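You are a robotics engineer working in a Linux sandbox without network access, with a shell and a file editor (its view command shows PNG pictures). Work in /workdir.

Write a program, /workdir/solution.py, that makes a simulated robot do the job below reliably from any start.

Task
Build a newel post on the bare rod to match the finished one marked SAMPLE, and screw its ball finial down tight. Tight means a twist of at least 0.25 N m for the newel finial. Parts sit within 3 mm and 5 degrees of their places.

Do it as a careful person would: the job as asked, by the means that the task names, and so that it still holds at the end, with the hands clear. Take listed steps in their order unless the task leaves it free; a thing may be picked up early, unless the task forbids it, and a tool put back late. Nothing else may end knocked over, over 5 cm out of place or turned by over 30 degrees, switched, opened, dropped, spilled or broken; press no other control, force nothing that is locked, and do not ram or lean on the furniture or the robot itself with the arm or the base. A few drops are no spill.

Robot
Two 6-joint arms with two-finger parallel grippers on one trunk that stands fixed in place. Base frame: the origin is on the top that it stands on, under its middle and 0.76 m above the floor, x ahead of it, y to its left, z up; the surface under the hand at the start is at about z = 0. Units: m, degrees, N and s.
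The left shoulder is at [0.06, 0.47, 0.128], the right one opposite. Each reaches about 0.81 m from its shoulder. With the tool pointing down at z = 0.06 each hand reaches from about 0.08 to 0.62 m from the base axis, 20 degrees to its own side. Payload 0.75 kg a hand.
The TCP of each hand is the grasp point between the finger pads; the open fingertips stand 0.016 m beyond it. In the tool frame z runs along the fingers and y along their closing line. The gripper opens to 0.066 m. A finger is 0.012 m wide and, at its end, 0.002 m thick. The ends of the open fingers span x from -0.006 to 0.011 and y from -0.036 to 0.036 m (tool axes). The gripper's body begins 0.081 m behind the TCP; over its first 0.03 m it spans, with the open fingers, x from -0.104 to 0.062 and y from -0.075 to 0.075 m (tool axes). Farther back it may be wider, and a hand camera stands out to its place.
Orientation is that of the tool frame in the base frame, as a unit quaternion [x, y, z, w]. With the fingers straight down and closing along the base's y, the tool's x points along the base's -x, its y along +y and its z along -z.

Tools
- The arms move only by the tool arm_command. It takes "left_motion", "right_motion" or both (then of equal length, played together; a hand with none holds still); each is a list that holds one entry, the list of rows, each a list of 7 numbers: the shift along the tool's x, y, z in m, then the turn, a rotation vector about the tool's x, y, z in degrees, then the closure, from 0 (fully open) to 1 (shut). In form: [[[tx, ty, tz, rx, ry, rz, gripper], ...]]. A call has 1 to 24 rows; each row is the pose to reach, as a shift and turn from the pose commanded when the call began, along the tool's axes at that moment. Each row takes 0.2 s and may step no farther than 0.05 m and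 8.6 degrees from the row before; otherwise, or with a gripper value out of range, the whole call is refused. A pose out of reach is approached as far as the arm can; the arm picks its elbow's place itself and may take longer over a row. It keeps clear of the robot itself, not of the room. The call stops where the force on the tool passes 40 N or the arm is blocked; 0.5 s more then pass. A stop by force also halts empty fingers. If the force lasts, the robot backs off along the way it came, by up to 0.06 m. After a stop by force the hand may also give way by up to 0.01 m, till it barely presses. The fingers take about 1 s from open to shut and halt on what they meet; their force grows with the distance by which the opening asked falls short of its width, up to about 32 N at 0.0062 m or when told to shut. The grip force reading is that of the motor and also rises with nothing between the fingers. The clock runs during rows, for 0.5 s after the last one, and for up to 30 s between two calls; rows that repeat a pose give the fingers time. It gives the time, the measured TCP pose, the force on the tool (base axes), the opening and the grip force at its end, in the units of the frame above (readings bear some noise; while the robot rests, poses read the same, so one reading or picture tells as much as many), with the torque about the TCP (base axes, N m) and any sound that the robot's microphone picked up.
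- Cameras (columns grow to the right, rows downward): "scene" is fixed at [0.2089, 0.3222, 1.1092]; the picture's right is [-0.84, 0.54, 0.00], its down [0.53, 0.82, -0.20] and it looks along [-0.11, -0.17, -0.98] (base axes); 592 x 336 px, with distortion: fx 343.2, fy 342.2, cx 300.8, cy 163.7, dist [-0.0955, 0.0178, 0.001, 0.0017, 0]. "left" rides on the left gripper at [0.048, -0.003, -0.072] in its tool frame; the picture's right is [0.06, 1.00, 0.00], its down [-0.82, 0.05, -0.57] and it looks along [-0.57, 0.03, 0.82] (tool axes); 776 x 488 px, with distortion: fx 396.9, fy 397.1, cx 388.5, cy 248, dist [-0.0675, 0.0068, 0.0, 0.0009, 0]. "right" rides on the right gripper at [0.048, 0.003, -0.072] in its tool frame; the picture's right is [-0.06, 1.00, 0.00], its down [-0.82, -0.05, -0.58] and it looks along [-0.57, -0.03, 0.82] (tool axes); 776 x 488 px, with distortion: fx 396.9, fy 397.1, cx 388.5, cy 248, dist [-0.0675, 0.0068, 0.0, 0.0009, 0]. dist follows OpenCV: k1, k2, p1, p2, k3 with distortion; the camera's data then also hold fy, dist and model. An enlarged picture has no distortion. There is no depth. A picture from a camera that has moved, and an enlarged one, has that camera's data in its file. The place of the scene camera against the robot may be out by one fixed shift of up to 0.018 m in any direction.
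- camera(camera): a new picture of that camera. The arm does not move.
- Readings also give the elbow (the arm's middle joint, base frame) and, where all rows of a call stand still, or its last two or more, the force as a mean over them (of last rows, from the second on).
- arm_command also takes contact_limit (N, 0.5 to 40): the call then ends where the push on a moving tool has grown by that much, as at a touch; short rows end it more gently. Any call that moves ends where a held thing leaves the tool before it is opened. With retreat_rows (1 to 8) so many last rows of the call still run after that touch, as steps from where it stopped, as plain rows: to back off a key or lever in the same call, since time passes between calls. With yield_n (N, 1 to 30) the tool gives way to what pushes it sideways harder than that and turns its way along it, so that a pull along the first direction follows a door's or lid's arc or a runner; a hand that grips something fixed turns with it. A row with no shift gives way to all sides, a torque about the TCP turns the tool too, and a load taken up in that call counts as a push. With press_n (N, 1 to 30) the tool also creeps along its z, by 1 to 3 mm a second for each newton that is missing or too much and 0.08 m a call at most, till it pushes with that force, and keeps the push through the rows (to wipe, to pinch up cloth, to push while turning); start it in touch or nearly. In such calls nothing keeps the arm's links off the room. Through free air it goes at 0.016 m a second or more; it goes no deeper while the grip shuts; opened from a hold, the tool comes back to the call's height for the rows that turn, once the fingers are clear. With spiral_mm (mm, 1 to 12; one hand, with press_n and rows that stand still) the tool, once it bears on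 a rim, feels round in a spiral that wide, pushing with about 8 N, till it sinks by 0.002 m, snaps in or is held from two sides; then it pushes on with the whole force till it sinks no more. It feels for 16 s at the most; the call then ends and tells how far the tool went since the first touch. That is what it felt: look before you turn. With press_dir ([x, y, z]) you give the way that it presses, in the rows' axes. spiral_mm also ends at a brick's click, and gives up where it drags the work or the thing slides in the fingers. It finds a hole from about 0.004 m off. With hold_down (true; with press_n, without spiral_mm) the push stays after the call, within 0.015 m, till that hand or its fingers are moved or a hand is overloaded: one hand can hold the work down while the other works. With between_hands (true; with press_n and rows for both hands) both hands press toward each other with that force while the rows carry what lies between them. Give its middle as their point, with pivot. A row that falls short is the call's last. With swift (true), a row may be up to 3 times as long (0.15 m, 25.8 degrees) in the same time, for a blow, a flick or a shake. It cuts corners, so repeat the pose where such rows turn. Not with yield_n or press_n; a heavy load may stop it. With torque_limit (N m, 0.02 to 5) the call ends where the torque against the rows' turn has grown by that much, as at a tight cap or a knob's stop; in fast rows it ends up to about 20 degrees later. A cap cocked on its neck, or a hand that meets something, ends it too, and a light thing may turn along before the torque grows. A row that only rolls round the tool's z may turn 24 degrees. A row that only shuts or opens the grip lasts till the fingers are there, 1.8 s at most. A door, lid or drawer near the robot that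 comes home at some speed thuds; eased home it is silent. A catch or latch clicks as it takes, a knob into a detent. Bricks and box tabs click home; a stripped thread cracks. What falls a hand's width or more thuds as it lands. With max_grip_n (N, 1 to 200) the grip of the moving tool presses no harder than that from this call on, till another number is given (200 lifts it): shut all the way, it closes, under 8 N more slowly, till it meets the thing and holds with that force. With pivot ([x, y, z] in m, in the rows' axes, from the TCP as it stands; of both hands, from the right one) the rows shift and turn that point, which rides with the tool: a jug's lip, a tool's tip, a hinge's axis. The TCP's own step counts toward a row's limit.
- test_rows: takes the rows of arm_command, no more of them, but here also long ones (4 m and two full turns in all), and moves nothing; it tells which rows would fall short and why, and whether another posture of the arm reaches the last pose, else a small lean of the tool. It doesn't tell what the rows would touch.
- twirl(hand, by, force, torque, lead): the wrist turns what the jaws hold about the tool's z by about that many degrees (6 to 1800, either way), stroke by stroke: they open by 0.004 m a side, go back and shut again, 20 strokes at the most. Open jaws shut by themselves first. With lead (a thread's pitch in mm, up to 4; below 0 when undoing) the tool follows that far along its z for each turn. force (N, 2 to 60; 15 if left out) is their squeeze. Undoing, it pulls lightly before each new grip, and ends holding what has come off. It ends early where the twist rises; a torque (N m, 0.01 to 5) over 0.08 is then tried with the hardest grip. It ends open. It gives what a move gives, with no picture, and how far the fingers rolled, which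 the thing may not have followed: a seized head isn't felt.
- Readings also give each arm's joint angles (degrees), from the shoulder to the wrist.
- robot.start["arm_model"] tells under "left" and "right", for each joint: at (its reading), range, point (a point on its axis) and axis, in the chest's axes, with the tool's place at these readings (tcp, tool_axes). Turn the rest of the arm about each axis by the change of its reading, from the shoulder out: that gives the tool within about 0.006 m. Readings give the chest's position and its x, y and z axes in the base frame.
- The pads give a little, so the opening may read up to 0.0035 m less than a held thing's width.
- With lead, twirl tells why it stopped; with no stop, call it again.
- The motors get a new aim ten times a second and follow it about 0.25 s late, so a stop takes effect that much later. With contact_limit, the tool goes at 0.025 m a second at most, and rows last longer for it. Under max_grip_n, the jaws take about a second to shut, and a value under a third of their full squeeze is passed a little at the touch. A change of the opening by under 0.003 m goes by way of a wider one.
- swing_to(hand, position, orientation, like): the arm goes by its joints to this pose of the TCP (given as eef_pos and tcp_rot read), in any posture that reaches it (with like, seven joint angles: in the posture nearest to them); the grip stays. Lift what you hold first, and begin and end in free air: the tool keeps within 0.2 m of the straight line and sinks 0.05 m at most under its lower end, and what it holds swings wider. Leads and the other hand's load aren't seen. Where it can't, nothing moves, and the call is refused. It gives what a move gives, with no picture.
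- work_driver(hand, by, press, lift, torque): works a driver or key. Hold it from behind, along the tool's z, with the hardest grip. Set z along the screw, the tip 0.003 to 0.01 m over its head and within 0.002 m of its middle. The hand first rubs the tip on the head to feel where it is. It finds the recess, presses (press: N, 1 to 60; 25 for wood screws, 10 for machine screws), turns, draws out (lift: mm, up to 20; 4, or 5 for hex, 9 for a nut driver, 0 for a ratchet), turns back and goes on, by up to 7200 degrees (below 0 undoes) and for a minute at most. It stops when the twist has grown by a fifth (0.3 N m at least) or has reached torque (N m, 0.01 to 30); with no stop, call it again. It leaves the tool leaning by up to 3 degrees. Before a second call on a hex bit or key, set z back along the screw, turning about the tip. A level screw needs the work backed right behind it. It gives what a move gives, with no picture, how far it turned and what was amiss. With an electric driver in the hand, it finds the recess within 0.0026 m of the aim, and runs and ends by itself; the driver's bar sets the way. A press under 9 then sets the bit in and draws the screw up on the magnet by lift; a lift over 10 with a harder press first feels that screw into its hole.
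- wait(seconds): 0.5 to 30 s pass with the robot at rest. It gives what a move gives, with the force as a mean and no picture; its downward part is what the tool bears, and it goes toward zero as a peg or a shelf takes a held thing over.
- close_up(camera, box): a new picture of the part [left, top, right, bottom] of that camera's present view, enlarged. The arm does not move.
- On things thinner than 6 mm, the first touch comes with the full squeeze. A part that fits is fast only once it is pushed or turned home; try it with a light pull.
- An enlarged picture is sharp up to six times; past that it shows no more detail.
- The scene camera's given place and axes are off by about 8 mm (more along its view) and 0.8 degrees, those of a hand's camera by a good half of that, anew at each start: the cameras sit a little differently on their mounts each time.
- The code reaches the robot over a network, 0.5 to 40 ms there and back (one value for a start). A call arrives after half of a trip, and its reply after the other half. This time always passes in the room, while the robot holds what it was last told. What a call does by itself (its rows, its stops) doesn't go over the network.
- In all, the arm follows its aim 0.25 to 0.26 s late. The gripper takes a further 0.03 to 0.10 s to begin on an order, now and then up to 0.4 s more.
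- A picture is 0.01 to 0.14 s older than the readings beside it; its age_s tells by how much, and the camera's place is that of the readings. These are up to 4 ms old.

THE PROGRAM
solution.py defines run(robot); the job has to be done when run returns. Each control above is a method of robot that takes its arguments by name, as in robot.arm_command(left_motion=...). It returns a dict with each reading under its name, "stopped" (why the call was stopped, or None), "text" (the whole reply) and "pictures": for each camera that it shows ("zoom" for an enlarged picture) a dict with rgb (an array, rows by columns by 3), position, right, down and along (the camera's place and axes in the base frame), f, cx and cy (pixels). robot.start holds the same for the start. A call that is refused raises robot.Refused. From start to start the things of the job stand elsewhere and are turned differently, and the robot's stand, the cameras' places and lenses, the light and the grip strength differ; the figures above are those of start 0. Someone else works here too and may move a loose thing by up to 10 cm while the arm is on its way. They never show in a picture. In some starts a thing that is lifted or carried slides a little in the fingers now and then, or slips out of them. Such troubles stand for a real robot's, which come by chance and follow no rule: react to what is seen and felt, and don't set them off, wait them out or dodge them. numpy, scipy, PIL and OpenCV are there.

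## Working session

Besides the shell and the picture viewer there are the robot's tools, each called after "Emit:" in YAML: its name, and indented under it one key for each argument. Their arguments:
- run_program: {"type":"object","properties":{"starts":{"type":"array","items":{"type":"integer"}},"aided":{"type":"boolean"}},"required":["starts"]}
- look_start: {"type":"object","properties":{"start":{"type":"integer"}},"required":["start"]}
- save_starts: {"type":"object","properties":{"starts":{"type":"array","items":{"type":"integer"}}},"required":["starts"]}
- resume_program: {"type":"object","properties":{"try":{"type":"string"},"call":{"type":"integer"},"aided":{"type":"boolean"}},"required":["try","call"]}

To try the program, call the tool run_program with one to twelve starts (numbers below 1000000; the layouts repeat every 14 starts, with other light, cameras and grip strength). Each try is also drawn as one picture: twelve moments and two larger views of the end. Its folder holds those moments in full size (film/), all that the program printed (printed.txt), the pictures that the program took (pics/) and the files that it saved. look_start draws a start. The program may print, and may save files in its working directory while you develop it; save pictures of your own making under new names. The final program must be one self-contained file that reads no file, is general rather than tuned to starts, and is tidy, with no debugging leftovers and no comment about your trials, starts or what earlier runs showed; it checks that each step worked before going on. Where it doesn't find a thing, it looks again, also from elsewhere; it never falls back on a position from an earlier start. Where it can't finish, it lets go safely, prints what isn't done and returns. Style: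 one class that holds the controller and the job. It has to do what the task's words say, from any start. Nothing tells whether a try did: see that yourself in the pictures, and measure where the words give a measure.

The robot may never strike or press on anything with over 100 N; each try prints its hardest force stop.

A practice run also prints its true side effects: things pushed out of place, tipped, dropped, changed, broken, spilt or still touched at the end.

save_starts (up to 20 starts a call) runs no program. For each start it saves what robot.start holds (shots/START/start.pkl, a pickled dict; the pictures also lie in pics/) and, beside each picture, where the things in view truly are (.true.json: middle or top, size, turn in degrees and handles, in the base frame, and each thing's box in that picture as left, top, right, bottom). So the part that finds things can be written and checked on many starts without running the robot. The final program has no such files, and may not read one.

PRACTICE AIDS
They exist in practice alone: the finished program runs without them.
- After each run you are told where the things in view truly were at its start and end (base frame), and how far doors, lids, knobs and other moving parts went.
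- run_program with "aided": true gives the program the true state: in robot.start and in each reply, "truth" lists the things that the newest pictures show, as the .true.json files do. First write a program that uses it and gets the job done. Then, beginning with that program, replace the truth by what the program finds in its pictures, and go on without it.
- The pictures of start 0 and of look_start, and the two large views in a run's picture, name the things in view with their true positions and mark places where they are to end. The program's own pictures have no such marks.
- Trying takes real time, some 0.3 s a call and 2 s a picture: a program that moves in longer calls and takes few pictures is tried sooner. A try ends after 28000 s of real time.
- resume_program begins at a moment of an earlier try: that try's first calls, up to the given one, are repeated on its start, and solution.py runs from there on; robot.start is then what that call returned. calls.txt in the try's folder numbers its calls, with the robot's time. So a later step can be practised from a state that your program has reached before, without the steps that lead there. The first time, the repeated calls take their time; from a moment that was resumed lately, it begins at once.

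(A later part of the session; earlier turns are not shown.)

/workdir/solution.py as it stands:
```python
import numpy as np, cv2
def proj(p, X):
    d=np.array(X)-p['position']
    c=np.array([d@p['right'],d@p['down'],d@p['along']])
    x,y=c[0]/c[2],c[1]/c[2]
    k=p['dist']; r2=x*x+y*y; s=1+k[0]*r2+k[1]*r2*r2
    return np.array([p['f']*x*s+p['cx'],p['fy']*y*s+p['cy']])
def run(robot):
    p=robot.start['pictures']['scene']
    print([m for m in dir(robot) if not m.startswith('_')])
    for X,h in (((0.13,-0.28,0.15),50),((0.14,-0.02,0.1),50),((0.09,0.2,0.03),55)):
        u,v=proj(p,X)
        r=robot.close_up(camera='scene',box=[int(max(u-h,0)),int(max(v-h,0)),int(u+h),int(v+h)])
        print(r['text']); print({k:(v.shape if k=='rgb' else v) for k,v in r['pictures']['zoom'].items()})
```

View /workdir/v.png

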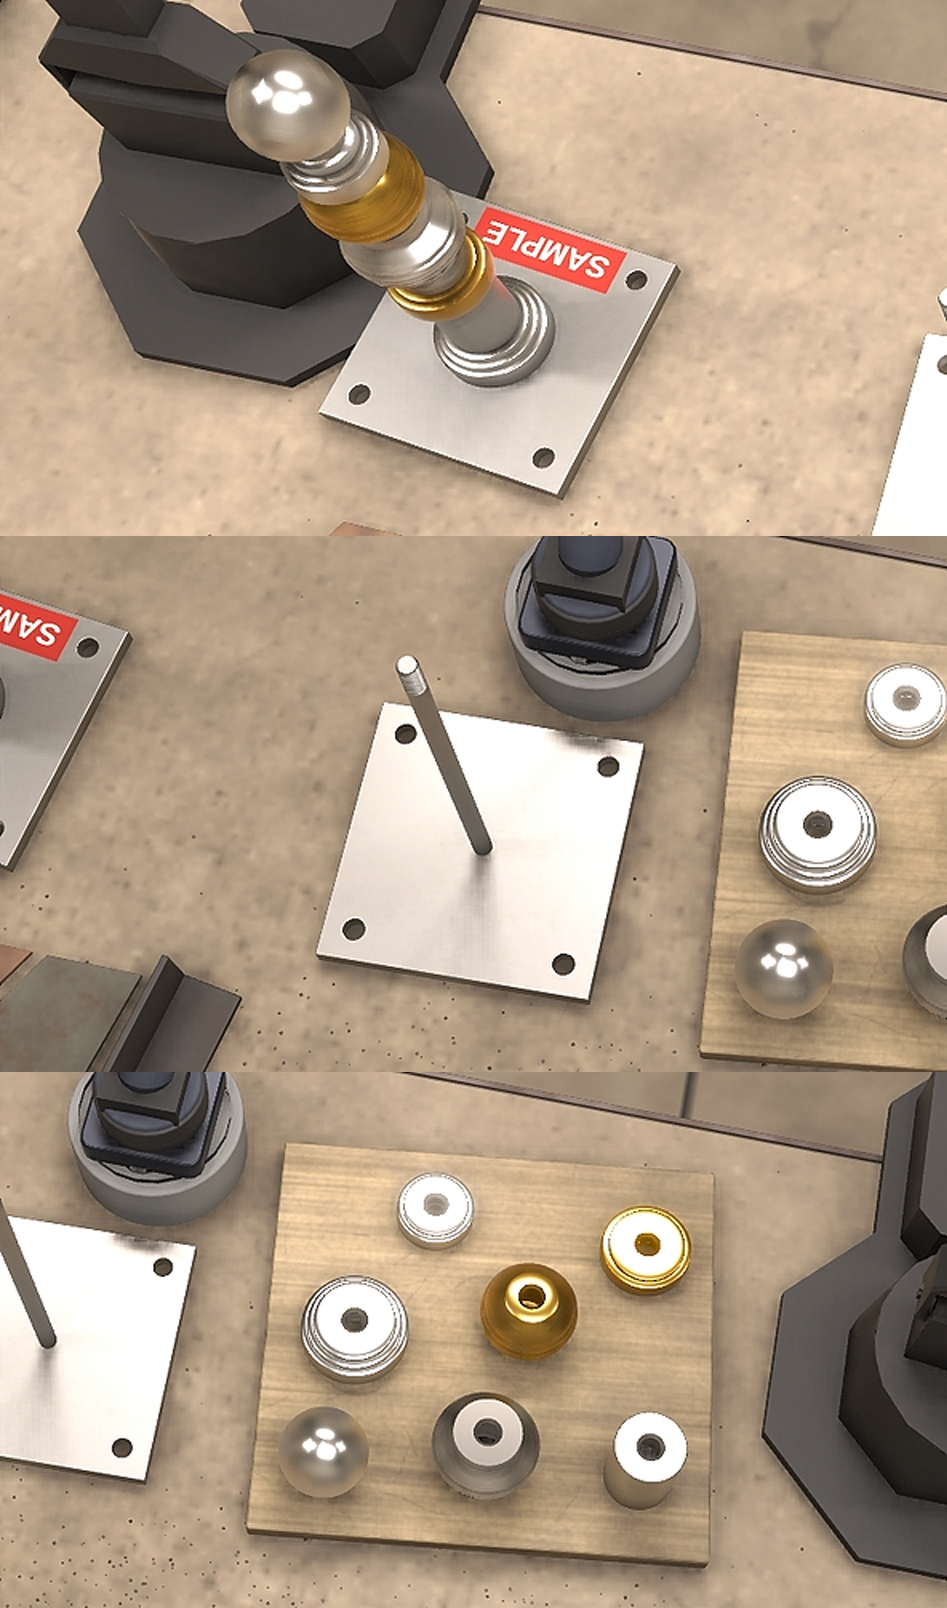

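```bash
mkdir -p /workdir/dev; cd /workdir; cat > dev/kin.py <<'EOF'
import numpy as np, cv2, pickle, time
from scipy.spatial.transform import Rotation as Rot
SH={'left':np.array([0.06,0.47,0.128]),'right':np.array([0.06,-0.47,0.128])}
SG={'left':-1,'right':1}
LO=np.array([-175,-104,0,2,-175,-105,-175.]);HI=np.array([175,70,0,178,175,126,175.])
def Rz(a): return Rot.from_euler('z',a,degrees=True).as_matrix()
def Ry(a): return Rot.from_euler('y',a,degrees=True).as_matrix()
def Rx(a): return Rot.from_euler('x',a,degrees=True).as_matrix()
def fk(h,q,full=False):
    s=SG[h]; R=Rz(s*q[0])@Ry(q[1]); e=SH[h]+R@[0.06,0,0.3]
    R=R@Ry(q[3]); w=e+R@[0,0,0.3]
    R=R@Rz(s*q[4])@Ry(q[5])@Rz(s*q[6]); p=w+R@[0,0,0.2]
    return (p,R,e,w) if full else (p,R)
def ik(h,p,R):
    s=SG[h]; w=np.array(p)-0.2*R[:,2]-SH[h]
    a=np.degrees(np.arctan2(w[1],w[0])); r=np.hypot(w[0],w[1]); d=np.hypot(r,w[2])
    L1=np.hypot(.06,.3);L2=.3
    if d>L1+L2-1e-3: return []
    off=np.degrees(np.arctan2(.06,.3))
    b=np.degrees(np.arccos((L1*L1+d*d-L2*L2)/(2*L1*d)))
    g=np.degrees(np.arccos((L1*L1+L2*L2-d*d)/(2*L1*L2)))
    q2=np.degrees(np.arctan2(r,w[2]))-b-off; q4=180-g+off
    M=(Rz(a)@Ry(q2+q4)).T@R
    out=[]
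    for f in (1,-1):
        q6=f*np.degrees(np.arccos(np.clip(M[2,2],-1,1)))
        q5=np.degrees(np.arctan2(f*M[1,2],f*M[0,2])); q7=np.degrees(np.arctan2(f*M[2,1],-f*M[2,0]))
        q=np.array([s*a,q2,0,q4,s*q5,q6,s*q7])
        if np.all(q>=LO)&np.all(q<=HI): out.append(q)
    return out
def tool(az,tilt,roll=0):
    """fingers lean out toward azimuth az by tilt; roll 0: camera on the near/under side"""
    return Rz(az)@Ry(180-tilt)@Rz(roll)
def proj(p, X):
    d=np.atleast_2d(X)-p['position']
    x=d@p['right']/(d@p['along']);y=d@p['down']/(d@p['along'])
    k=p.get('dist',np.zeros(5)); r2=x*x+y*y; s=1+k[0]*r2+k[1]*r2*r2
    xd=x*s+2*k[2]*x*y+k[3]*(r2+2*x*x); yd=y*s+k[2]*(r2+2*y*y)+2*k[3]*x*y
    return np.squeeze(np.stack([p['f']*xd+p['cx'],p.get('fy',p['f'])*yd+p['cy']],-1))
class Dev:
    def __init__(s,robot):
        s.robot=robot; s.r=robot.start; s.g={'left':0.,'right':0.}; s.log=[]; s.n=0
    def call(s,name,**k):
        t=time.time(); r=getattr(s.robot,name)(**k); s.n+=1
        if 'left_eef_pos' in r: s.r=r
        s.log.append((name,k,{a:b for a,b in r.items() if a!='pictures'},{c:{a:b for a,b in p.items() if a!='rgb'} for c,p in (r.get('pictures') or {}).items()}))
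        pickle.dump(s.log,open('log.pkl','wb'))
        return r
    def pose(s,h): return np.array(s.r[h+'_eef_pos']),Rot.from_quat(s.r[h+'_tcp_rot']).as_matrix()
    def q(s,h): return np.array(s.r[h+'_joint angles'])
    def rep(s,h,tag=''):
        r=s.r; print(s.n,tag,'t',r['t'],'p',r[h+'_eef_pos'],'q',r[h+'_joint angles'],'F',r[h+'_contact_force'],'M',r[h+'_moment'],'w',r[h+'_gripper_width'],r[h+'_finger_force'],'stop',r['stopped'])
    def move(s,h,p=None,R=None,g=None,step=0.03,ang=7,hold=0,**k):
        p0,R0=s.pose(h); p=p0 if p is None else np.array(p); R=R0 if R is None else R
        return s.rel(h,R0.T@(p-p0),Rot.from_matrix(R0.T@R).as_rotvec(degrees=True),g,step,ang,hold,**k)
    def rel(s,h,d,w=(0,0,0),g=None,step=0.03,ang=7,hold=0,**k):
        d=np.array(d,float);w=np.array(w,float)
        if g is not None: s.g[h]=g
        n=int(max(1,np.ceil(np.linalg.norm(d)/step),np.ceil(np.linalg.norm(w)/ang))); n=min(n,24-hold)
        rows=[[*(d*i/n),*(w*i/n),s.g[h]] for i in list(range(1,n+1))+[n]*hold]
        return s.call('arm_command',**{h+'_motion':[[[float(x) for x in r] for r in rows]]},**k)
    def swing(s,h,p,R,like=None):
        sol=ik(h,p,R); assert sol,(h,p)
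        q=min(sol,key=lambda q:np.abs(q-(s.q(h) if like is None else like)).sum())
        return s.call('swing_to',hand=h,position=[float(x) for x in p],orientation=[float(x) for x in Rot.from_matrix(R).as_quat()],like=[float(x) for x in q])
    def zoom(s,cam,pic,X,half):
        u,v=proj(pic,X); H,W=pic['rgb'].shape[:2]; hv=half*H/W
        u=np.clip(u,half,W-half); v=np.clip(v,hv,H-hv)
        return s.call('close_up',camera=cam,box=[float(u-half),float(v-hv),float(u+half),float(v+hv)])['pictures']['zoom']
    def truth(s,name,r=None):
        t=(r or s.r).get('truth'); t=t['things'] if isinstance(t,dict) else t
        for x in t or []:
            if x['name']=='newel '+name: return x
EOF
python3 - <<'EOF'
import sys; sys.path.insert(0,'/workdir/dev')
from kin import *
np.set_printoptions(precision=4,suppress=True)
for s in (0,1,6):
  d=pickle.load(open(f'/workdir/shots/{s}/start.pkl','rb'))
  for h in ('left','right'):
    m=d['arm_model'][h]; p,R=fk(h,m['at']); print(p-[0,0,.128]-m['tcp'], np.abs(R.T-m['tool_axes']).max(), ik(h,p,R)[0]-m['at'], p-d[h+'_eef_pos'])
for a in [('right',(0.33,-0.29,0.2),tool(180,45,0)),('right',(0.30,-0.2,0.2),tool(200,40,0)),('left',(0.25,0.1,0.3),tool(-60,55,0)),('left',(0.1,0.2,0.2),tool(-90,0,0)),('left',(0.28,0.2,0.1),tool(180,45,0)),('right',(0.3,-0.1,0.3),tool(90,55,0)),('left',(0.146,-0.02,0.03),tool(-80,55,0)),('left',(0.146,-0.02,0.27),tool(-80,55,0)),('left',(0.146,-0.02,0.3),tool(-80,0,0))]:
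    print(a[:2],ik(*a))
EOF
```

```text
[ 0.0003 -0.0001 -0.0002] 0.0009162416916407536 [ 0. -0.  0.  0. -0. -0.  0.] [ 0.0002 -0.0001 -0.0001]
[ 0.0004 -0.     -0.0002] 0.0009495300189492463 [-0. -0.  0.  0.  0.  0. -0.] [ 0.0003 -0.0001 -0.0002]
[ 0.0004 -0.0002 -0.0001] 0.0009223651467661776 [ 0.  0.  0. -0.  0.  0. -0.] [ 0.0004 -0.0001 -0.0001]
[ 0.0004  0.     -0.0003] 0.0008837323831411405 [ 0.  0.  0. -0.  0.  0.  0.] [ 0.0005  0.0001 -0.0003]
[ 0.0003 -0.0003 -0.0002] 0.0007420564502762039 [-0. -0.  0.  0.  0. -0. -0.] [ 0.0003 -0.0003 -0.0001]
[ 0.0003 -0.     -0.0003] 0.000921516268761944 [-0. -0.  0. -0. -0.  0. -0.] [ 0.0002 -0.0003 -0.0002]
('right', (0.33, -0.29, 0.2)) [array([  23.6297,   18.8006,    0.    ,   81.0329,   19.3438,  121.1672,
       -152.5124])]
('right', (0.3, -0.2, 0.2)) [array([  41.0295,   24.5338,    0.    ,   69.8233,   15.9063,  122.6865,
       -154.8406])]
('left', (0.25, 0.1, 0.3)) [array([ 64.648 , -20.1785,   0.    , 113.1532,  -7.1329,  32.3149,
         8.707 ]), array([  64.648 ,  -20.1785,    0.    ,  113.1532,  172.8671,  -32.3149,
       -171.293 ])]
('left', (0.1, 0.2, 0.2)) [array([ 81.573 , -16.0429,   0.    , 112.3386,   0.    ,  83.7043,
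        -8.427 ])]
('left', (0.28, 0.2, 0.1)) [array([  36.7616,   25.1916,    0.    ,   91.0201,   25.5664,  101.298 ,
       -146.8006]), array([  36.7616,   25.1916,    0.    ,   91.0201, -154.4336, -101.298 ,
         33.1994])]
('right', (0.3, -0.1, 0.3)) [array([ 40.6639,  -8.128 ,   0.    , 101.7121,  49.0556,  55.3481,
       -66.9704]), array([  40.6639,   -8.128 ,    0.    ,  101.7121, -130.9444,  -55.3481,
        113.0296])]
('left', (0.146, -0.02, 0.03)) [array([ 80.0677,  20.1269,   0.    , 124.4007,   0.1659, -19.5277,
        -0.1175])]
('left', (0.146, -0.02, 0.27)) [array([ 80.0677,  -4.2969,   0.    , 103.2982,  -0.1265,  25.9988,
         0.1525])]
('left', (0.146, -0.02, 0.3)) []
```

```bash
cd /workdir; cat > dev/e1.py <<'EOF'
def run(robot):
    import os
    print(os.getcwd(), os.path.exists('/workdir/dev/kin.py'))
    d=Dev(robot)
    t=time.time()
    r=d.swing('left',(0.36,0.10,0.2),tool(0,0,0)); d.rep('left'); print(r['text'], r.keys())
    r=d.swing('right',(0.36,-0.12,0.26),tool(90,55,0)); d.rep('right')
    r=d.call('camera',camera='right'); print(r['text'], r.keys())
    r=d.swing('left',(0.36,0.10,0.2),tool(90,0,0)); d.rep('left')
    r=d.call('camera',camera='right')
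    r=d.swing('right',(0.33,-0.29,0.2),tool(180,45,0)); d.rep('right')
    r=d.call('camera',camera='right')
    r=d.swing('left',(0.30,0.2,0.13),tool(180,35,0)); d.rep('left')
    r=d.move('left',(0.30,0.2,0.12)); d.rep('left'); print(r['text'], r.keys(), r['pictures'].keys())
    r=d.call('camera',camera='left')
    print(time.time()-t)
EOF
cat dev/kin.py dev/e1.py > solution.py
```

```text
(no output)
```

Emit:
run_program:
  starts: [4]
  aided: true

```text
start 4: the program ran to its end; ended at 13 s after 10 calls; force stops 0; side effects: none; picture: runs/004_start4/film.png
truly, at the start (base frame, m): newel foot plate middle [0.132, -0.032, 0.118], turned -88.0 degrees; newel foot cover middle [0.095, 0.136, 0.026], turned -83.0 degrees; newel tube middle [0.143, 0.303, 0.043], turned -83.0 degrees; newel collar middle [0.014, 0.286, 0.023], turned -83.0 degrees; newel urn middle [0.154, 0.219, 0.045], turned -83.0 degrees; newel bead middle [0.07, 0.228, 0.038], turned -83.0 degrees; newel neck ring middle [0.015, 0.166, 0.023], turned -83.0 degrees; newel finial middle [0.175, 0.136, 0.045], turned -83.0 degrees; gear wheel middle [0.512, -0.521, 0.04], turned -90.0 degrees; cement flake middle [0.394, -0.38, 0.002], turned 29.0 degrees; cement flake middle [0.458, -0.39, 0.002], turned 71.0 degrees; cement flake middle [0.448, -0.354, 0.002], turned 48.0 degrees; cement flake middle [0.482, -0.376, 0.002], turned -57.0 degrees; cement flake middle [0.487, -0.335, 0.002], turned 35.0 degrees; stained base cover middle [0.394, 0.487, 0.014], turned -32.0 degrees; wire end middle [0.461, -0.314, 0.001], turned -47.0 degrees
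truly, at the end (base frame, m): newel foot plate middle [0.132, -0.032, 0.118], turned -88.0 degrees; newel foot cover middle [0.095, 0.136, 0.026], turned -83.0 degrees; newel tube middle [0.143, 0.303, 0.043], turned -83.0 degrees; newel collar middle [0.014, 0.286, 0.023], turned -83.0 degrees; newel urn middle [0.154, 0.219, 0.045], turned -83.0 degrees; newel bead middle [0.07, 0.228, 0.038], turned -83.0 degrees; newel neck ring middle [0.015, 0.166, 0.023], turned -83.0 degrees; newel finial middle [0.175, 0.136, 0.045], turned -83.0 degrees; stone chip middle [0.267, 0.267, 0.004], turned 69.0 degrees; gate clamp middle [0.348, 0.286, 0.014], turned 176.0 degrees; clamp nut middle [0.34, 0.317, 0.03], turned -6.0 degrees; gate clamp middle [0.41, 0.2, 0.014], turned 128.0 degrees; sheet offcut middle [0.252, 0.302, 0.001], turned -90.0 degrees; stone chip middle [0.291, 0.323, 0.006], turned -1.0 degrees; clamp nut middle [0.383, 0.306, 0.016], turned 176.0 degrees; stone chip middle [0.309, 0.058, 0.005], turned -160.0 degrees
truly, parts that move: pliers handle turns from 0 (shut) to 32 (open) degrees: 0 at the start, 0 to 0 on the way, 0 at the end
0.0, 1.0, 0.0], [0.0, 0.0, 1.0]] dict_keys(['stopped', 'text', 't', 'left_eef_pos', 'left_tcp_rot', 'left_contact_force', 'left_moment', 'left_gripper_width', 'left_finger_force', 'left_joint angles', 'left_elbow', 'right_eef_pos', 'right_tcp_rot', 'right_contact_force', 'right_moment', 'right_gripper_width', 'right_finger_force', 'right_joint angles', 'right_elbow', 'chest position', 'chest axes', 'truth', 'pictures'])
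2  t 3.4 p [0.3604, -0.1222, 0.2585] q [31.7, -0.3, 0.0, 100.5, 54.2, 58.5, -79.3] F [2.2, 0.1, 4.9] M [-0.15, 0.14, 0.27] w 0.0662 0.0 stop None
taken dict_keys(['stopped', 'text', 'taken', 'truth', 'pictures'])
4  t 5.4 p [0.3601, 0.1015, 0.1945] q [50.8, 24.5, 0.0, 62.1, 0.1, 94.2, 140.5] F [0.8, -0.7, 3.6] M [0.28, 0.16, 0.03] w 0.066 0.0 stop None
6  t 7.4 p [0.3282, -0.2892, 0.1963] q [23.8, 18.9, 0.0, 81.9, 19.5, 120.5, -152.4] F [-12.8, -5.2, -3.9] M [0.15, -0.27, -0.12] w 0.0662 0.0 stop None
8  t 11.8 p [0.3009, 0.1988, 0.1155] q [37.5, 22.9, 0.0, 87.5, 20.3, 99.9, -143.8] F [11.5, -9.0, -1.7] M [-0.1, -0.36, 0.1] w 0.066 0.0 stop None
9  t 12.5 p [0.2997, 0.2001, 0.1196] q [37.5, 22.4, 0.0, 87.6, 20.3, 100.4, -143.9] F [12.4, -9.4, -2.8] M [-0.09, -0.37, 0.08] w 0.066 0.1 stop None
t: 12.5
left_eef_pos: [0.2997, 0.2001, 0.1196]
left_tcp_rot: [0.95, 0.004, -0.312, -0.014]
left_contact_force: [12.4, -9.4, -2.8]
left_moment: [-0.09, -0.37, 0.08]
left_gripper_width: 0.066
left_finger_force: 0.1
left_joint angles: [37.5, 22.4, 0.0, 87.6, 20.3, 100.4, -143.9]
left_elbow: [0.1946, 0.3688, 0.3793]
right_eef_pos: [0.3286, -0.2894, 0.1967]
right_tcp_rot: [0.923, -0.002, -0.386, 0.001]
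right_contact_force: [-7.2, -3.0, -2.2]
right_moment: [0.11, -0.23, -0.12]
right_gripper_width: 0.0662
right_finger_force: 0.1
right_joint angles: [23.7, 19.0, 0.0, 81.7, 19.4, 120.7, -152.5]
right_elbow: [0.1999, -0.4073, 0.3917]
left joints allow a turn about the tool's z of: [30.0, -320.0]
chest position: [-0.0001, 0.0, 0.1282]
chest axes: [[1.0, 0.0, 0.0], [0.0, 1.0, 0.0], [0.0, 0.0, 1.0]] dict_keys(['stopped', 'text', 't', 'left_eef_pos', 'left_tcp_rot', 'left_contact_force', 'left_moment', 'left_gripper_width', 'left_finger_force', 'left_joint angles', 'left_elbow', 'right_eef_pos', 'right_tcp_rot', 'right_contact_force', 'right_moment', 'right_gripper_width', 'right_finger_force', 'right_joint angles', 'right_elbow', "left joints allow a turn about the tool's z of", 'chest position', 'chest axes', 'truth', 'pictures']) dict_keys([])
21.222244262695312
```

```bash
cd /workdir; head -3 runs/004_start4/printed.txt; ls runs/004_start4 runs/004_start4/pics; cat > dev/mont.py <<'EOF'
import sys,cv2,numpy as np
# usage: mont.py out cols scale files...
out,cols,sc=sys.argv[1],int(sys.argv[2]),float(sys.argv[3]); fs=sys.argv[4:]
ims=[cv2.imread(f) for f in fs]; H=max(i.shape[0] for i in ims);W=max(i.shape[1] for i in ims)
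o=[]
for f,i in zip(fs,ims):
    b=np.zeros((H,W,3),np.uint8); b[:i.shape[0],:i.shape[1]]=i
    b=cv2.resize(b,None,fx=sc,fy=sc,interpolation=cv2.INTER_AREA if sc<1 else cv2.INTER_CUBIC)
    cv2.putText(b,f.split('/')[-1][:-4],(3,14),0,0.5,(0,255,255),1); o.append(b)
while len(o)%cols: o.append(o[0]*0)
cv2.imwrite(out,np.vstack([np.hstack(o[i:i+cols]) for i in range(0,len(o),cols)]))
EOF
python3 dev/mont.py v.png 2 1 $(ls runs/004_start4/pics/*.png | grep -v 000_)
```

```text
/workdir/runs/004_start4 True
1  t 1.6 p [0.3585, 0.1043, 0.1946] q [50.8, 24.2, 0.0, 62.6, 0.1, 94.6, 50.7] F [-10.7, 13.6, -4.8] M [0.31, 0.19, -0.01] w 0.066 0.0 stop None
t: 1.6
runs/004_start4:
calls.txt
film
film.png
log.pkl
pics
printed.txt
solution.py

runs/004_start4/pics:
000_left.json
000_left.png
000_right.json
000_right.png
000_scene.json
000_scene.png
003_right.json
003_right.png
006_right.json
006_right.png
008_right.json
008_right.png
012_left.json
012_left.png
```

View /workdir/v.png

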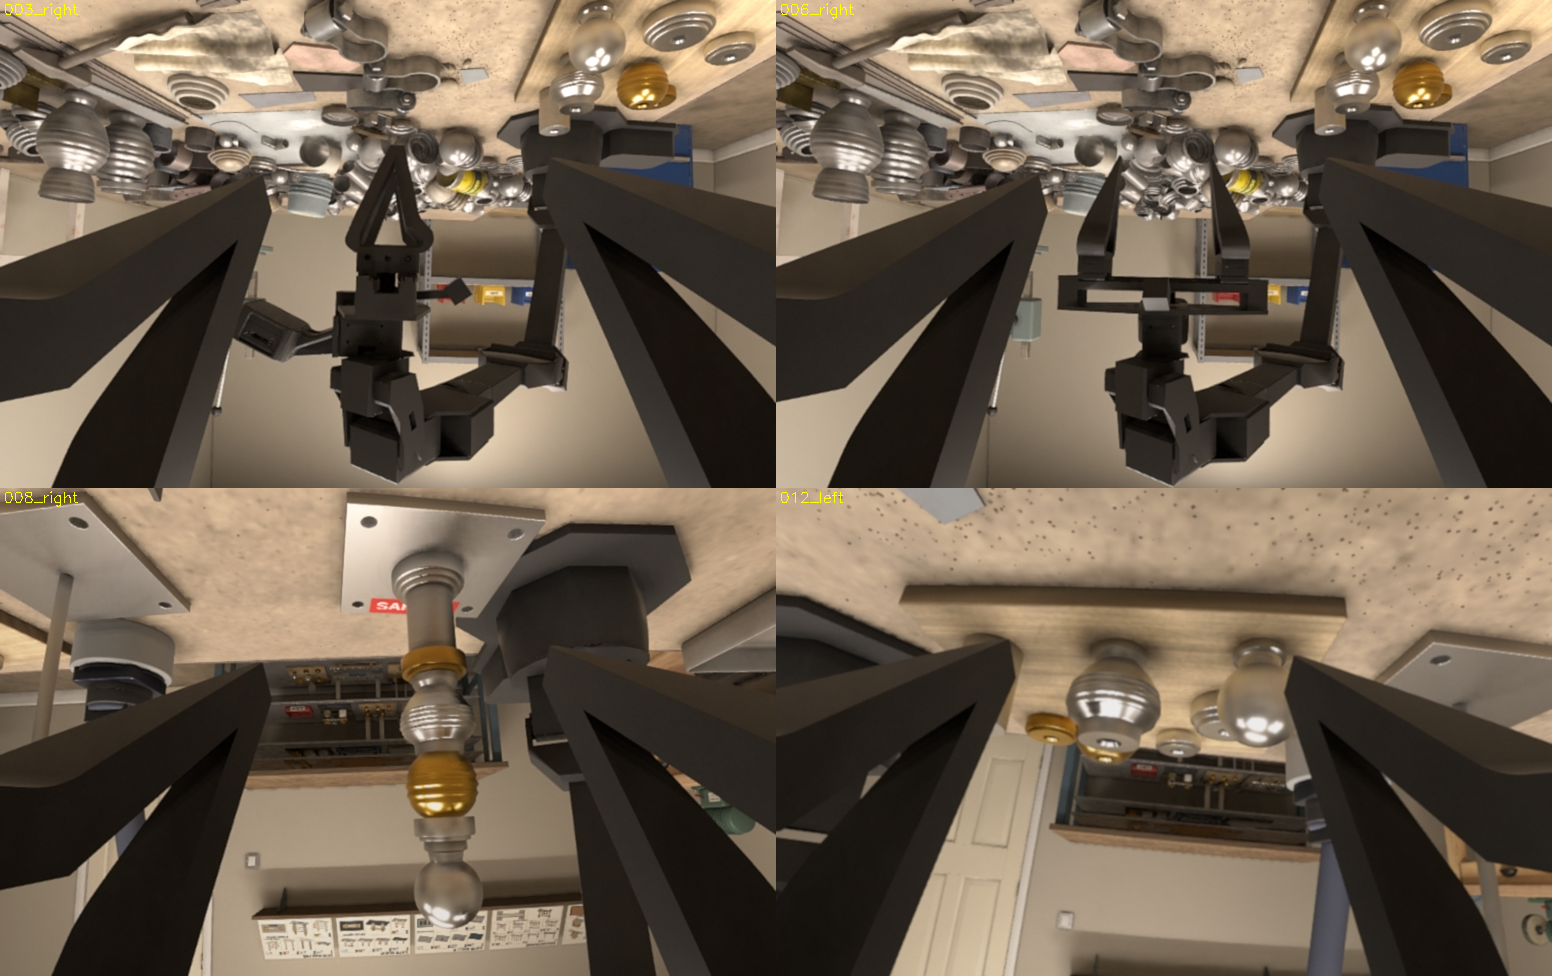

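```bash
cd /workdir; cat > dev/e2.py <<'EOF'
def run(robot):
    d=Dev(robot)
    r=d.swing('left',(0.36,0.10,0.2),tool(0,0,0)); d.move('left',(0.36,0.10,0.2),tool(0,0,0))
    r=d.swing('right',(0.36,-0.2,0.3),tool(90,55,0)); d.move('right',(0.36,-0.2,0.3),tool(90,55,0))
    p=d.call('camera',camera='right')['pictures']['right']
    d.zoom('right',p,(0.37,0.1,0.26),150)
    d.swing('right',(0.27,-0.12,0.15),tool(230,55,0)); d.rep('right')
    for z in (0.22,0.14,0.06):
        d.move('right',(0.27,-0.12,z),tool(230,55,0)); d.rep('right')
        p=d.call('camera',camera='right')['pictures']['right']
        d.call('close_up',camera='right',box=[388-130,248-82,388+130,248+82])
    d.move('right',(0.27,-0.12,0.25),tool(230,55,0))
    d.swing('right',(0.36,-0.3,0.3),tool(0,0,0))
    for P,az,tl in (((0.1,0.2,0.22),-130,42),((0.146,-0.02,0.29),-130,42)):
        print(ik('left',P,tool(az,tl,180)))
        d.swing('left',P,tool(az,tl,180)); d.move('left',P,tool(az,tl,180)); d.rep('left')
        p=d.call('camera',camera='left')['pictures']['left']
EOF
cat dev/kin.py dev/e2.py > solution.py; python3 - <<'EOF'
import sys; sys.path.insert(0,'/workdir/dev')
from kin import *
for z in (.22,.14,.06): print(ik('right',(0.27,-0.12,z),tool(230,55,0)))
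for z in (.22,.14,.06): print(ik('right',(0.27,-0.22,z),tool(215,55,0)))
for z in (.22,.14,.06): print(ik('right',(0.2,-0.14,z),tool(250,55,0)))
print(ik('left',(0.1,0.2,0.22),tool(-130,42,180)),ik('left',(0.146,-0.02,0.29),tool(-130,42,180)))
EOF
```

```text
[]
[]
[]
[]
[array([  44.98062151,   30.55313263,    0.        ,   79.14754576,
          9.9178552 ,  124.48405634, -168.58265375])]
[array([  44.98062151,   37.39622783,    0.        ,   83.75323048,
          8.88475969,  113.1875944 , -170.71407776])]
[]
[]
[]
[array([ 53.04058528, -27.57104048,   0.        , 127.76090841,
        42.76947987,  73.73548507,  92.78614128]), array([  53.04058528,  -27.57104048,    0.        ,  127.76090841,
       -137.23052013,  -73.73548507,  -87.21385872])] [array([ 66.0613466 ,  12.93430972,   0.        ,  71.00572257,
        37.97622507,  77.65044785, 113.87026404]), array([  66.0613466 ,   12.93430972,    0.        ,   71.00572257,
       -142.02377493,  -77.65044785,  -66.12973596])]
```

```bash
cd /workdir; sed -i 's/(0.27,-0.12,0.15),tool(230,55,0)/(0.26,-0.28,0.16),tool(180,50,0)/; s/(0.27,-0.12,z),tool(230,55,0)/(0.26,-0.28,z),tool(180,50,0)/; s/(0.27,-0.12,0.25),tool(230,55,0)/(0.30,-0.28,0.2),tool(180,45,0)/; s/for z in (0.22,0.14,0.06)/for z in (0.20,0.13,0.06)/' dev/e2.py; cat dev/kin.py dev/e2.py > solution.py; python3 - <<'EOF'
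import sys; sys.path.insert(0,'/workdir/dev')
from kin import *
for z in (.2,.14,.06): print(ik('right',(0.26,-0.28,z),tool(180,50,0)))
EOF
```

```text
[array([  28.27693246,   10.36510481,    0.        ,   95.84569695,
         24.2510986 ,  117.92788972, -149.01188   ])]
[array([  28.27693246,   14.48147822,    0.        ,  102.24232151,
         22.46808443,  108.27117839, -153.53844589])]
[array([  28.27693246,   22.74482506,    0.        ,  107.27494938,
         21.39853629,   95.92933263, -158.60796703]), array([  28.27693246,   22.74482506,    0.        ,  107.27494938,
       -158.60146371,  -95.92933263,   21.39203297])]
```

Emit:
run_program:
  starts: [4]
  aided: true

```text
start 4: the program ran to its end; ended at 20 s after 24 calls; force stops 0; side effects: none; picture: runs/005_start4/film.png
truly, at the start (base frame, m): newel foot plate middle [0.132, -0.032, 0.118], turned -88.0 degrees; newel foot cover middle [0.095, 0.136, 0.026], turned -83.0 degrees; newel tube middle [0.143, 0.303, 0.043], turned -83.0 degrees; newel collar middle [0.014, 0.286, 0.023], turned -83.0 degrees; newel urn middle [0.154, 0.219, 0.045], turned -83.0 degrees; newel bead middle [0.07, 0.228, 0.038], turned -83.0 degrees; newel neck ring middle [0.015, 0.166, 0.023], turned -83.0 degrees; newel finial middle [0.175, 0.136, 0.045], turned -83.0 degrees; gear wheel middle [0.512, -0.521, 0.04], turned -90.0 degrees; cement flake middle [0.394, -0.38, 0.002], turned 29.0 degrees; cement flake middle [0.458, -0.39, 0.002], turned 71.0 degrees; cement flake middle [0.448, -0.354, 0.002], turned 48.0 degrees; cement flake middle [0.482, -0.376, 0.002], turned -57.0 degrees; cement flake middle [0.487, -0.335, 0.002], turned 35.0 degrees; stained base cover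 middle [0.394, 0.487, 0.014], turned -32.0 degrees; wire end middle [0.461, -0.314, 0.001], turned -47.0 degrees
truly, at the end (base frame, m): newel foot plate middle [0.132, -0.032, 0.118], turned -88.0 degrees; newel foot cover middle [0.095, 0.136, 0.026], turned -83.0 degrees; newel tube middle [0.143, 0.303, 0.043], turned -83.0 degrees; newel collar middle [0.014, 0.286, 0.023], turned -83.0 degrees; newel urn middle [0.154, 0.219, 0.045], turned -83.0 degrees; newel bead middle [0.07, 0.228, 0.038], turned -83.0 degrees; newel finial middle [0.175, 0.136, 0.045], turned -83.0 degrees; cement flake middle [0.42, -0.275, 0.001], turned 40.0 degrees; cement flake middle [0.426, -0.3, 0.002], turned 13.0 degrees; cement flake middle [0.446, -0.278, 0.002], turned -70.0 degrees; rusty plate middle [0.296, -0.332, 0.002], turned -90.0 degrees; cement flake middle [0.394, -0.38, 0.002], turned 29.0 degrees; scrap plate middle [0.296, -0.242, 0.002], turned -90.0 degrees; stone chip middle [0.433, -0.227, 0.004], turned -67.0 degrees; cement flake middle [0.448, -0.354, 0.002], turned 48.0 degrees; wire end middle [0.461, -0.314, 0.001], turned -47.0 degrees
truly, parts that move: pliers handle turns from 0 (shut) to 32 (open) degrees: 0 at the start, 0 to 0 on the way, 0 at the end
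7  t 6.6 p [0.2591, -0.281, 0.1572] q [28.0, 12.9, 0.0, 101.1, 23.1, 110.8, -151.7] F [-8.2, -5.0, -1.4] M [0.14, -0.23, -0.17] w 0.0662 0.0 stop None
8  t 7.5 p [0.2608, -0.2782, 0.1919] q [28.7, 12.3, 0.0, 95.7, 24.0, 118.1, -149.5] F [-0.5, -1.0, -7.4] M [0.07, -0.33, -0.07] w 0.0662 0.0 stop None
11  t 8.7 p [0.2624, -0.2808, 0.1425] q [28.1, 13.7, 0.0, 102.1, 22.1, 107.7, -154.4] F [0.6, 3.3, 4.8] M [-0.05, 0.29, 0.03] w 0.0662 0.0 stop None
14  t 9.9 p [0.2609, -0.278, 0.0598] q [28.4, 22.8, 0.0, 107.1, 21.6, 95.5, -158.4] F [3.2, 1.2, 4.9] M [-0.06, 0.33, 0.06] w 0.0662 0.1 stop None
[array([ 53.04058528, -27.57104048,   0.        , 127.76090841,
        42.76947987,  73.73548507,  92.78614128]), array([  53.04058528,  -27.57104048,    0.        ,  127.76090841,
       -137.23052013,  -73.73548507,  -87.21385872])]
20  t 17.4 p [0.0996, 0.1998, 0.2196] q [53.2, -27.5, 0.0, 127.8, 42.9, 73.6, 93.0] F [5.8, -6.8, 3.0] M [0.15, -0.01, -0.07] w 0.066 0.0 stop None
[array([ 66.0613466 ,  12.93430972,   0.        ,  71.00572257,
        37.97622507,  77.65044785, 113.87026404]), array([  66.0613466 ,   12.93430972,    0.        ,   71.00572257,
       -142.02377493,  -77.65044785,  -66.12973596])]
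23  t 20.1 p [0.1456, -0.0207, 0.2902] q [66.2, 13.5, 0.0, 70.1, 37.8, 78.3, 114.6] F [-4.4, 11.7, -6.4] M [-0.07, 0.02, 0.04] w 0.066 0.0 stop None
```

```bash
cd /workdir; ls runs/005_start4/pics/*.png | grep -v 000_; python3 - <<'EOF'
import cv2,glob,numpy as np
f=sorted(glob.glob('runs/005_start4/pics/*zoom.png'))+sorted(glob.glob('runs/005_start4/pics/*left.png'))[1:]
ims=[cv2.imread(x) for x in f]
ims=[cv2.resize(i,(776,488)) for i in ims]
ims=[i[::-1,::-1] if k<4 else i for k,i in enumerate(ims)]
cv2.imwrite('v.png',np.vstack([np.hstack(ims[i:i+2]) for i in (0,2,4)]))
EOF
```

```text
runs/005_start4/pics/005_right.png
runs/005_start4/pics/006_zoom.png
runs/005_start4/pics/010_right.png
runs/005_start4/pics/011_zoom.png
runs/005_start4/pics/013_right.png
runs/005_start4/pics/014_zoom.png
runs/005_start4/pics/016_right.png
runs/005_start4/pics/017_zoom.png
runs/005_start4/pics/023_left.png
runs/005_start4/pics/027_left.png
```

View /workdir/v.png

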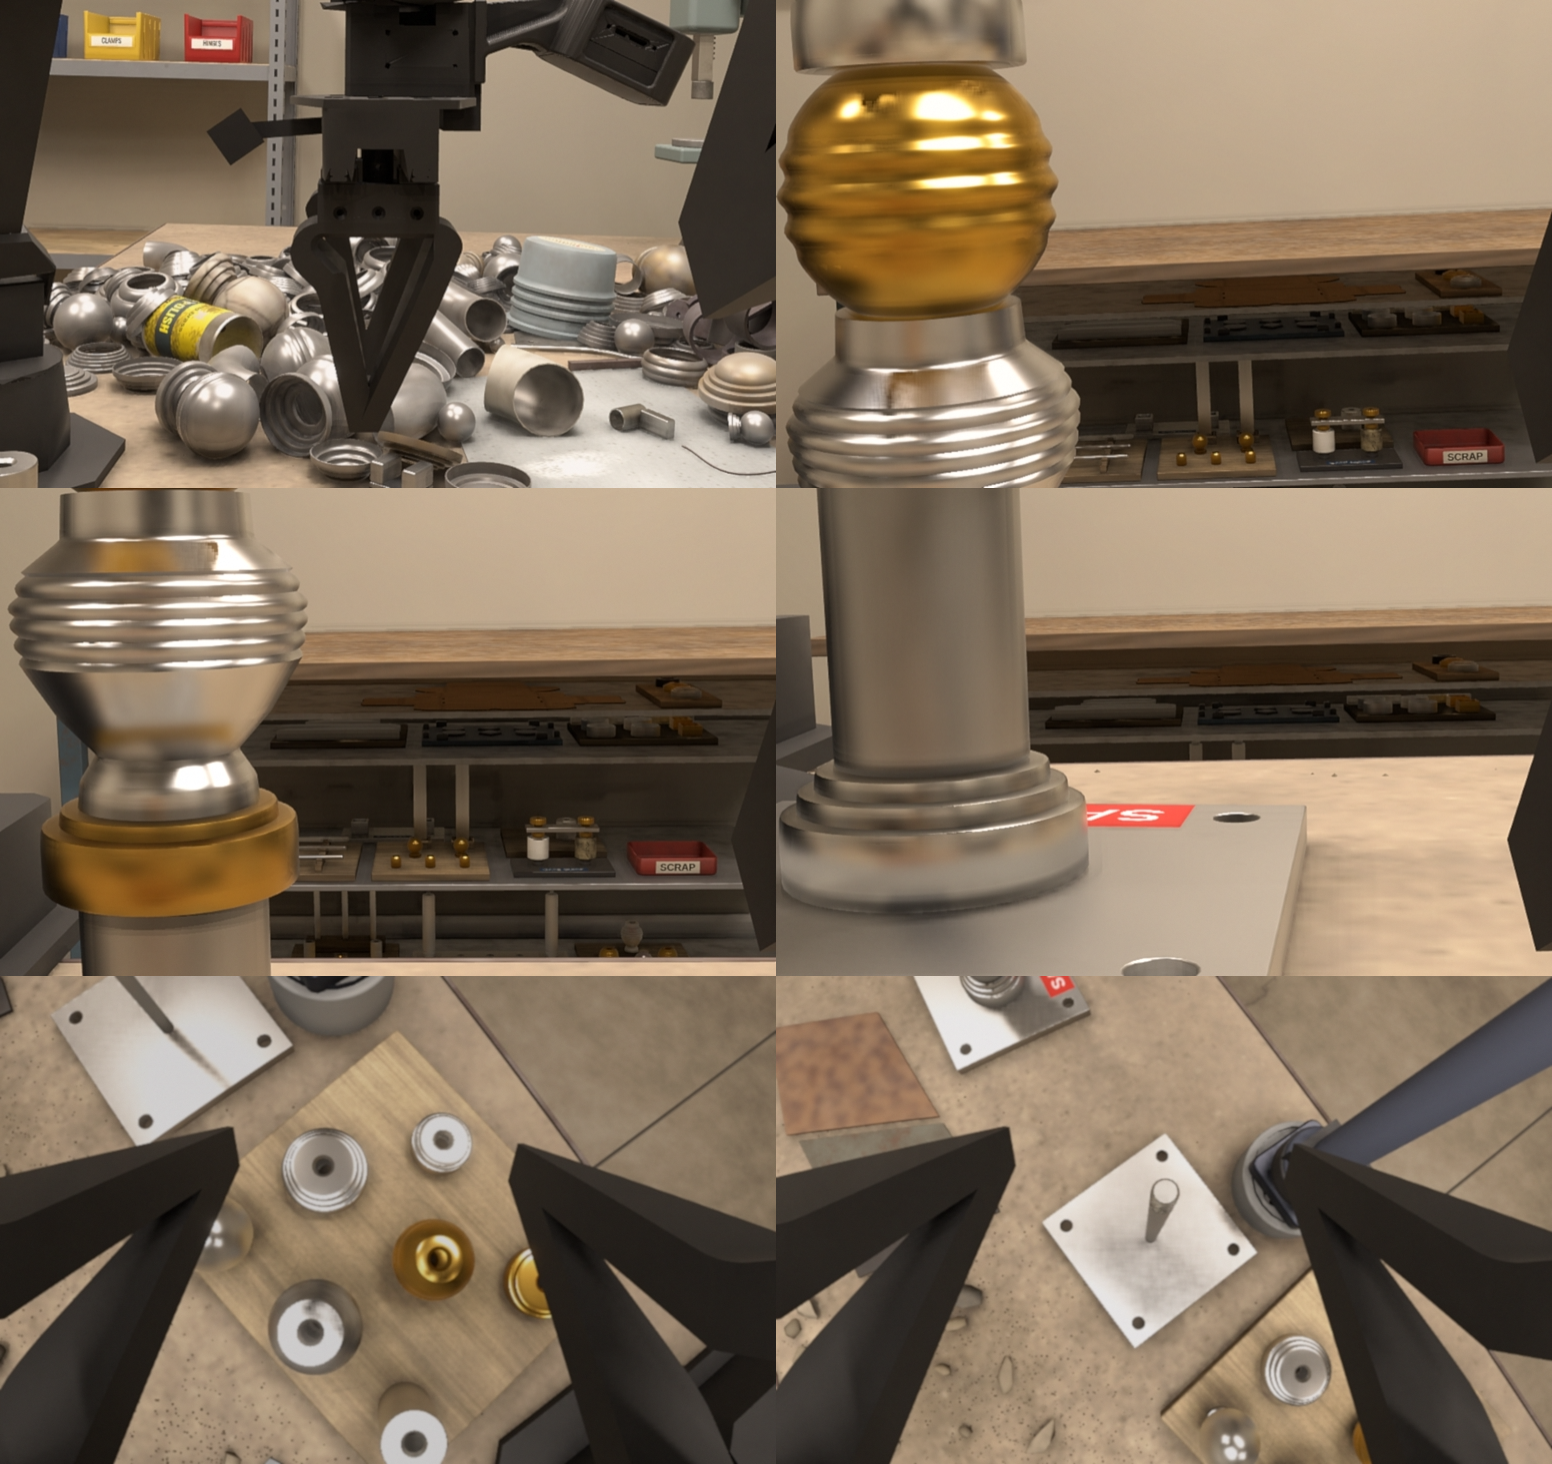

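```bash
cd /workdir
cat > dev/e3.py <<'EOF'
def run(robot):
    d=Dev(robot); rng=np.random.default_rng(1)
    c=np.array(d.truth('foot plate')['centre'])
    d.swing('left',(0.25,0.2,0.32),tool(-120,42,180))
    for i in range(22):
        while True:
            az=rng.uniform(-165,-95); tl=rng.uniform(30,50)
            P=np.array([c[0]+rng.uniform(0,0.07),c[1]+rng.uniform(0.0,0.10),rng.uniform(0.26,0.33)])
            if i>=14: 
                P=np.array([c[0]+rng.uniform(0.07,0.10),c[1]+rng.uniform(0.04,0.10),rng.uniform(0.13,0.2)]); tl=rng.uniform(45,60)
            if i==14: d.move('left',(P[0],P[1],0.3))
            if ik('left',P,tool(az,tl,180)): break
        d.move('left',P,tool(az,tl,180)); d.rep('left')
        d.call('camera',camera='left')
    d.move('left',(0.3,0.15,0.3))
    d.swing('left',(0.3,0.35,0.3),tool(-60,20,90))
    d.swing('right',(0.3,-0.15,0.33),tool(60,10,0))
    for i in range(10):
        while True:
            az=rng.uniform(20,140); tl=rng.uniform(-8,8)
            P=np.array([c[0]+rng.uniform(0.0,0.05),c[1]-rng.uniform(0.03,0.10),rng.uniform(0.28,0.32)])
            if ik('right',P,tool(az,tl,0)): break
        d.move('right',P,tool(az,tl,0)); d.rep('right')
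        d.call('camera',camera='right')
EOF
cat dev/kin.py dev/e3.py > solution.py
```

```text
(no output)
```

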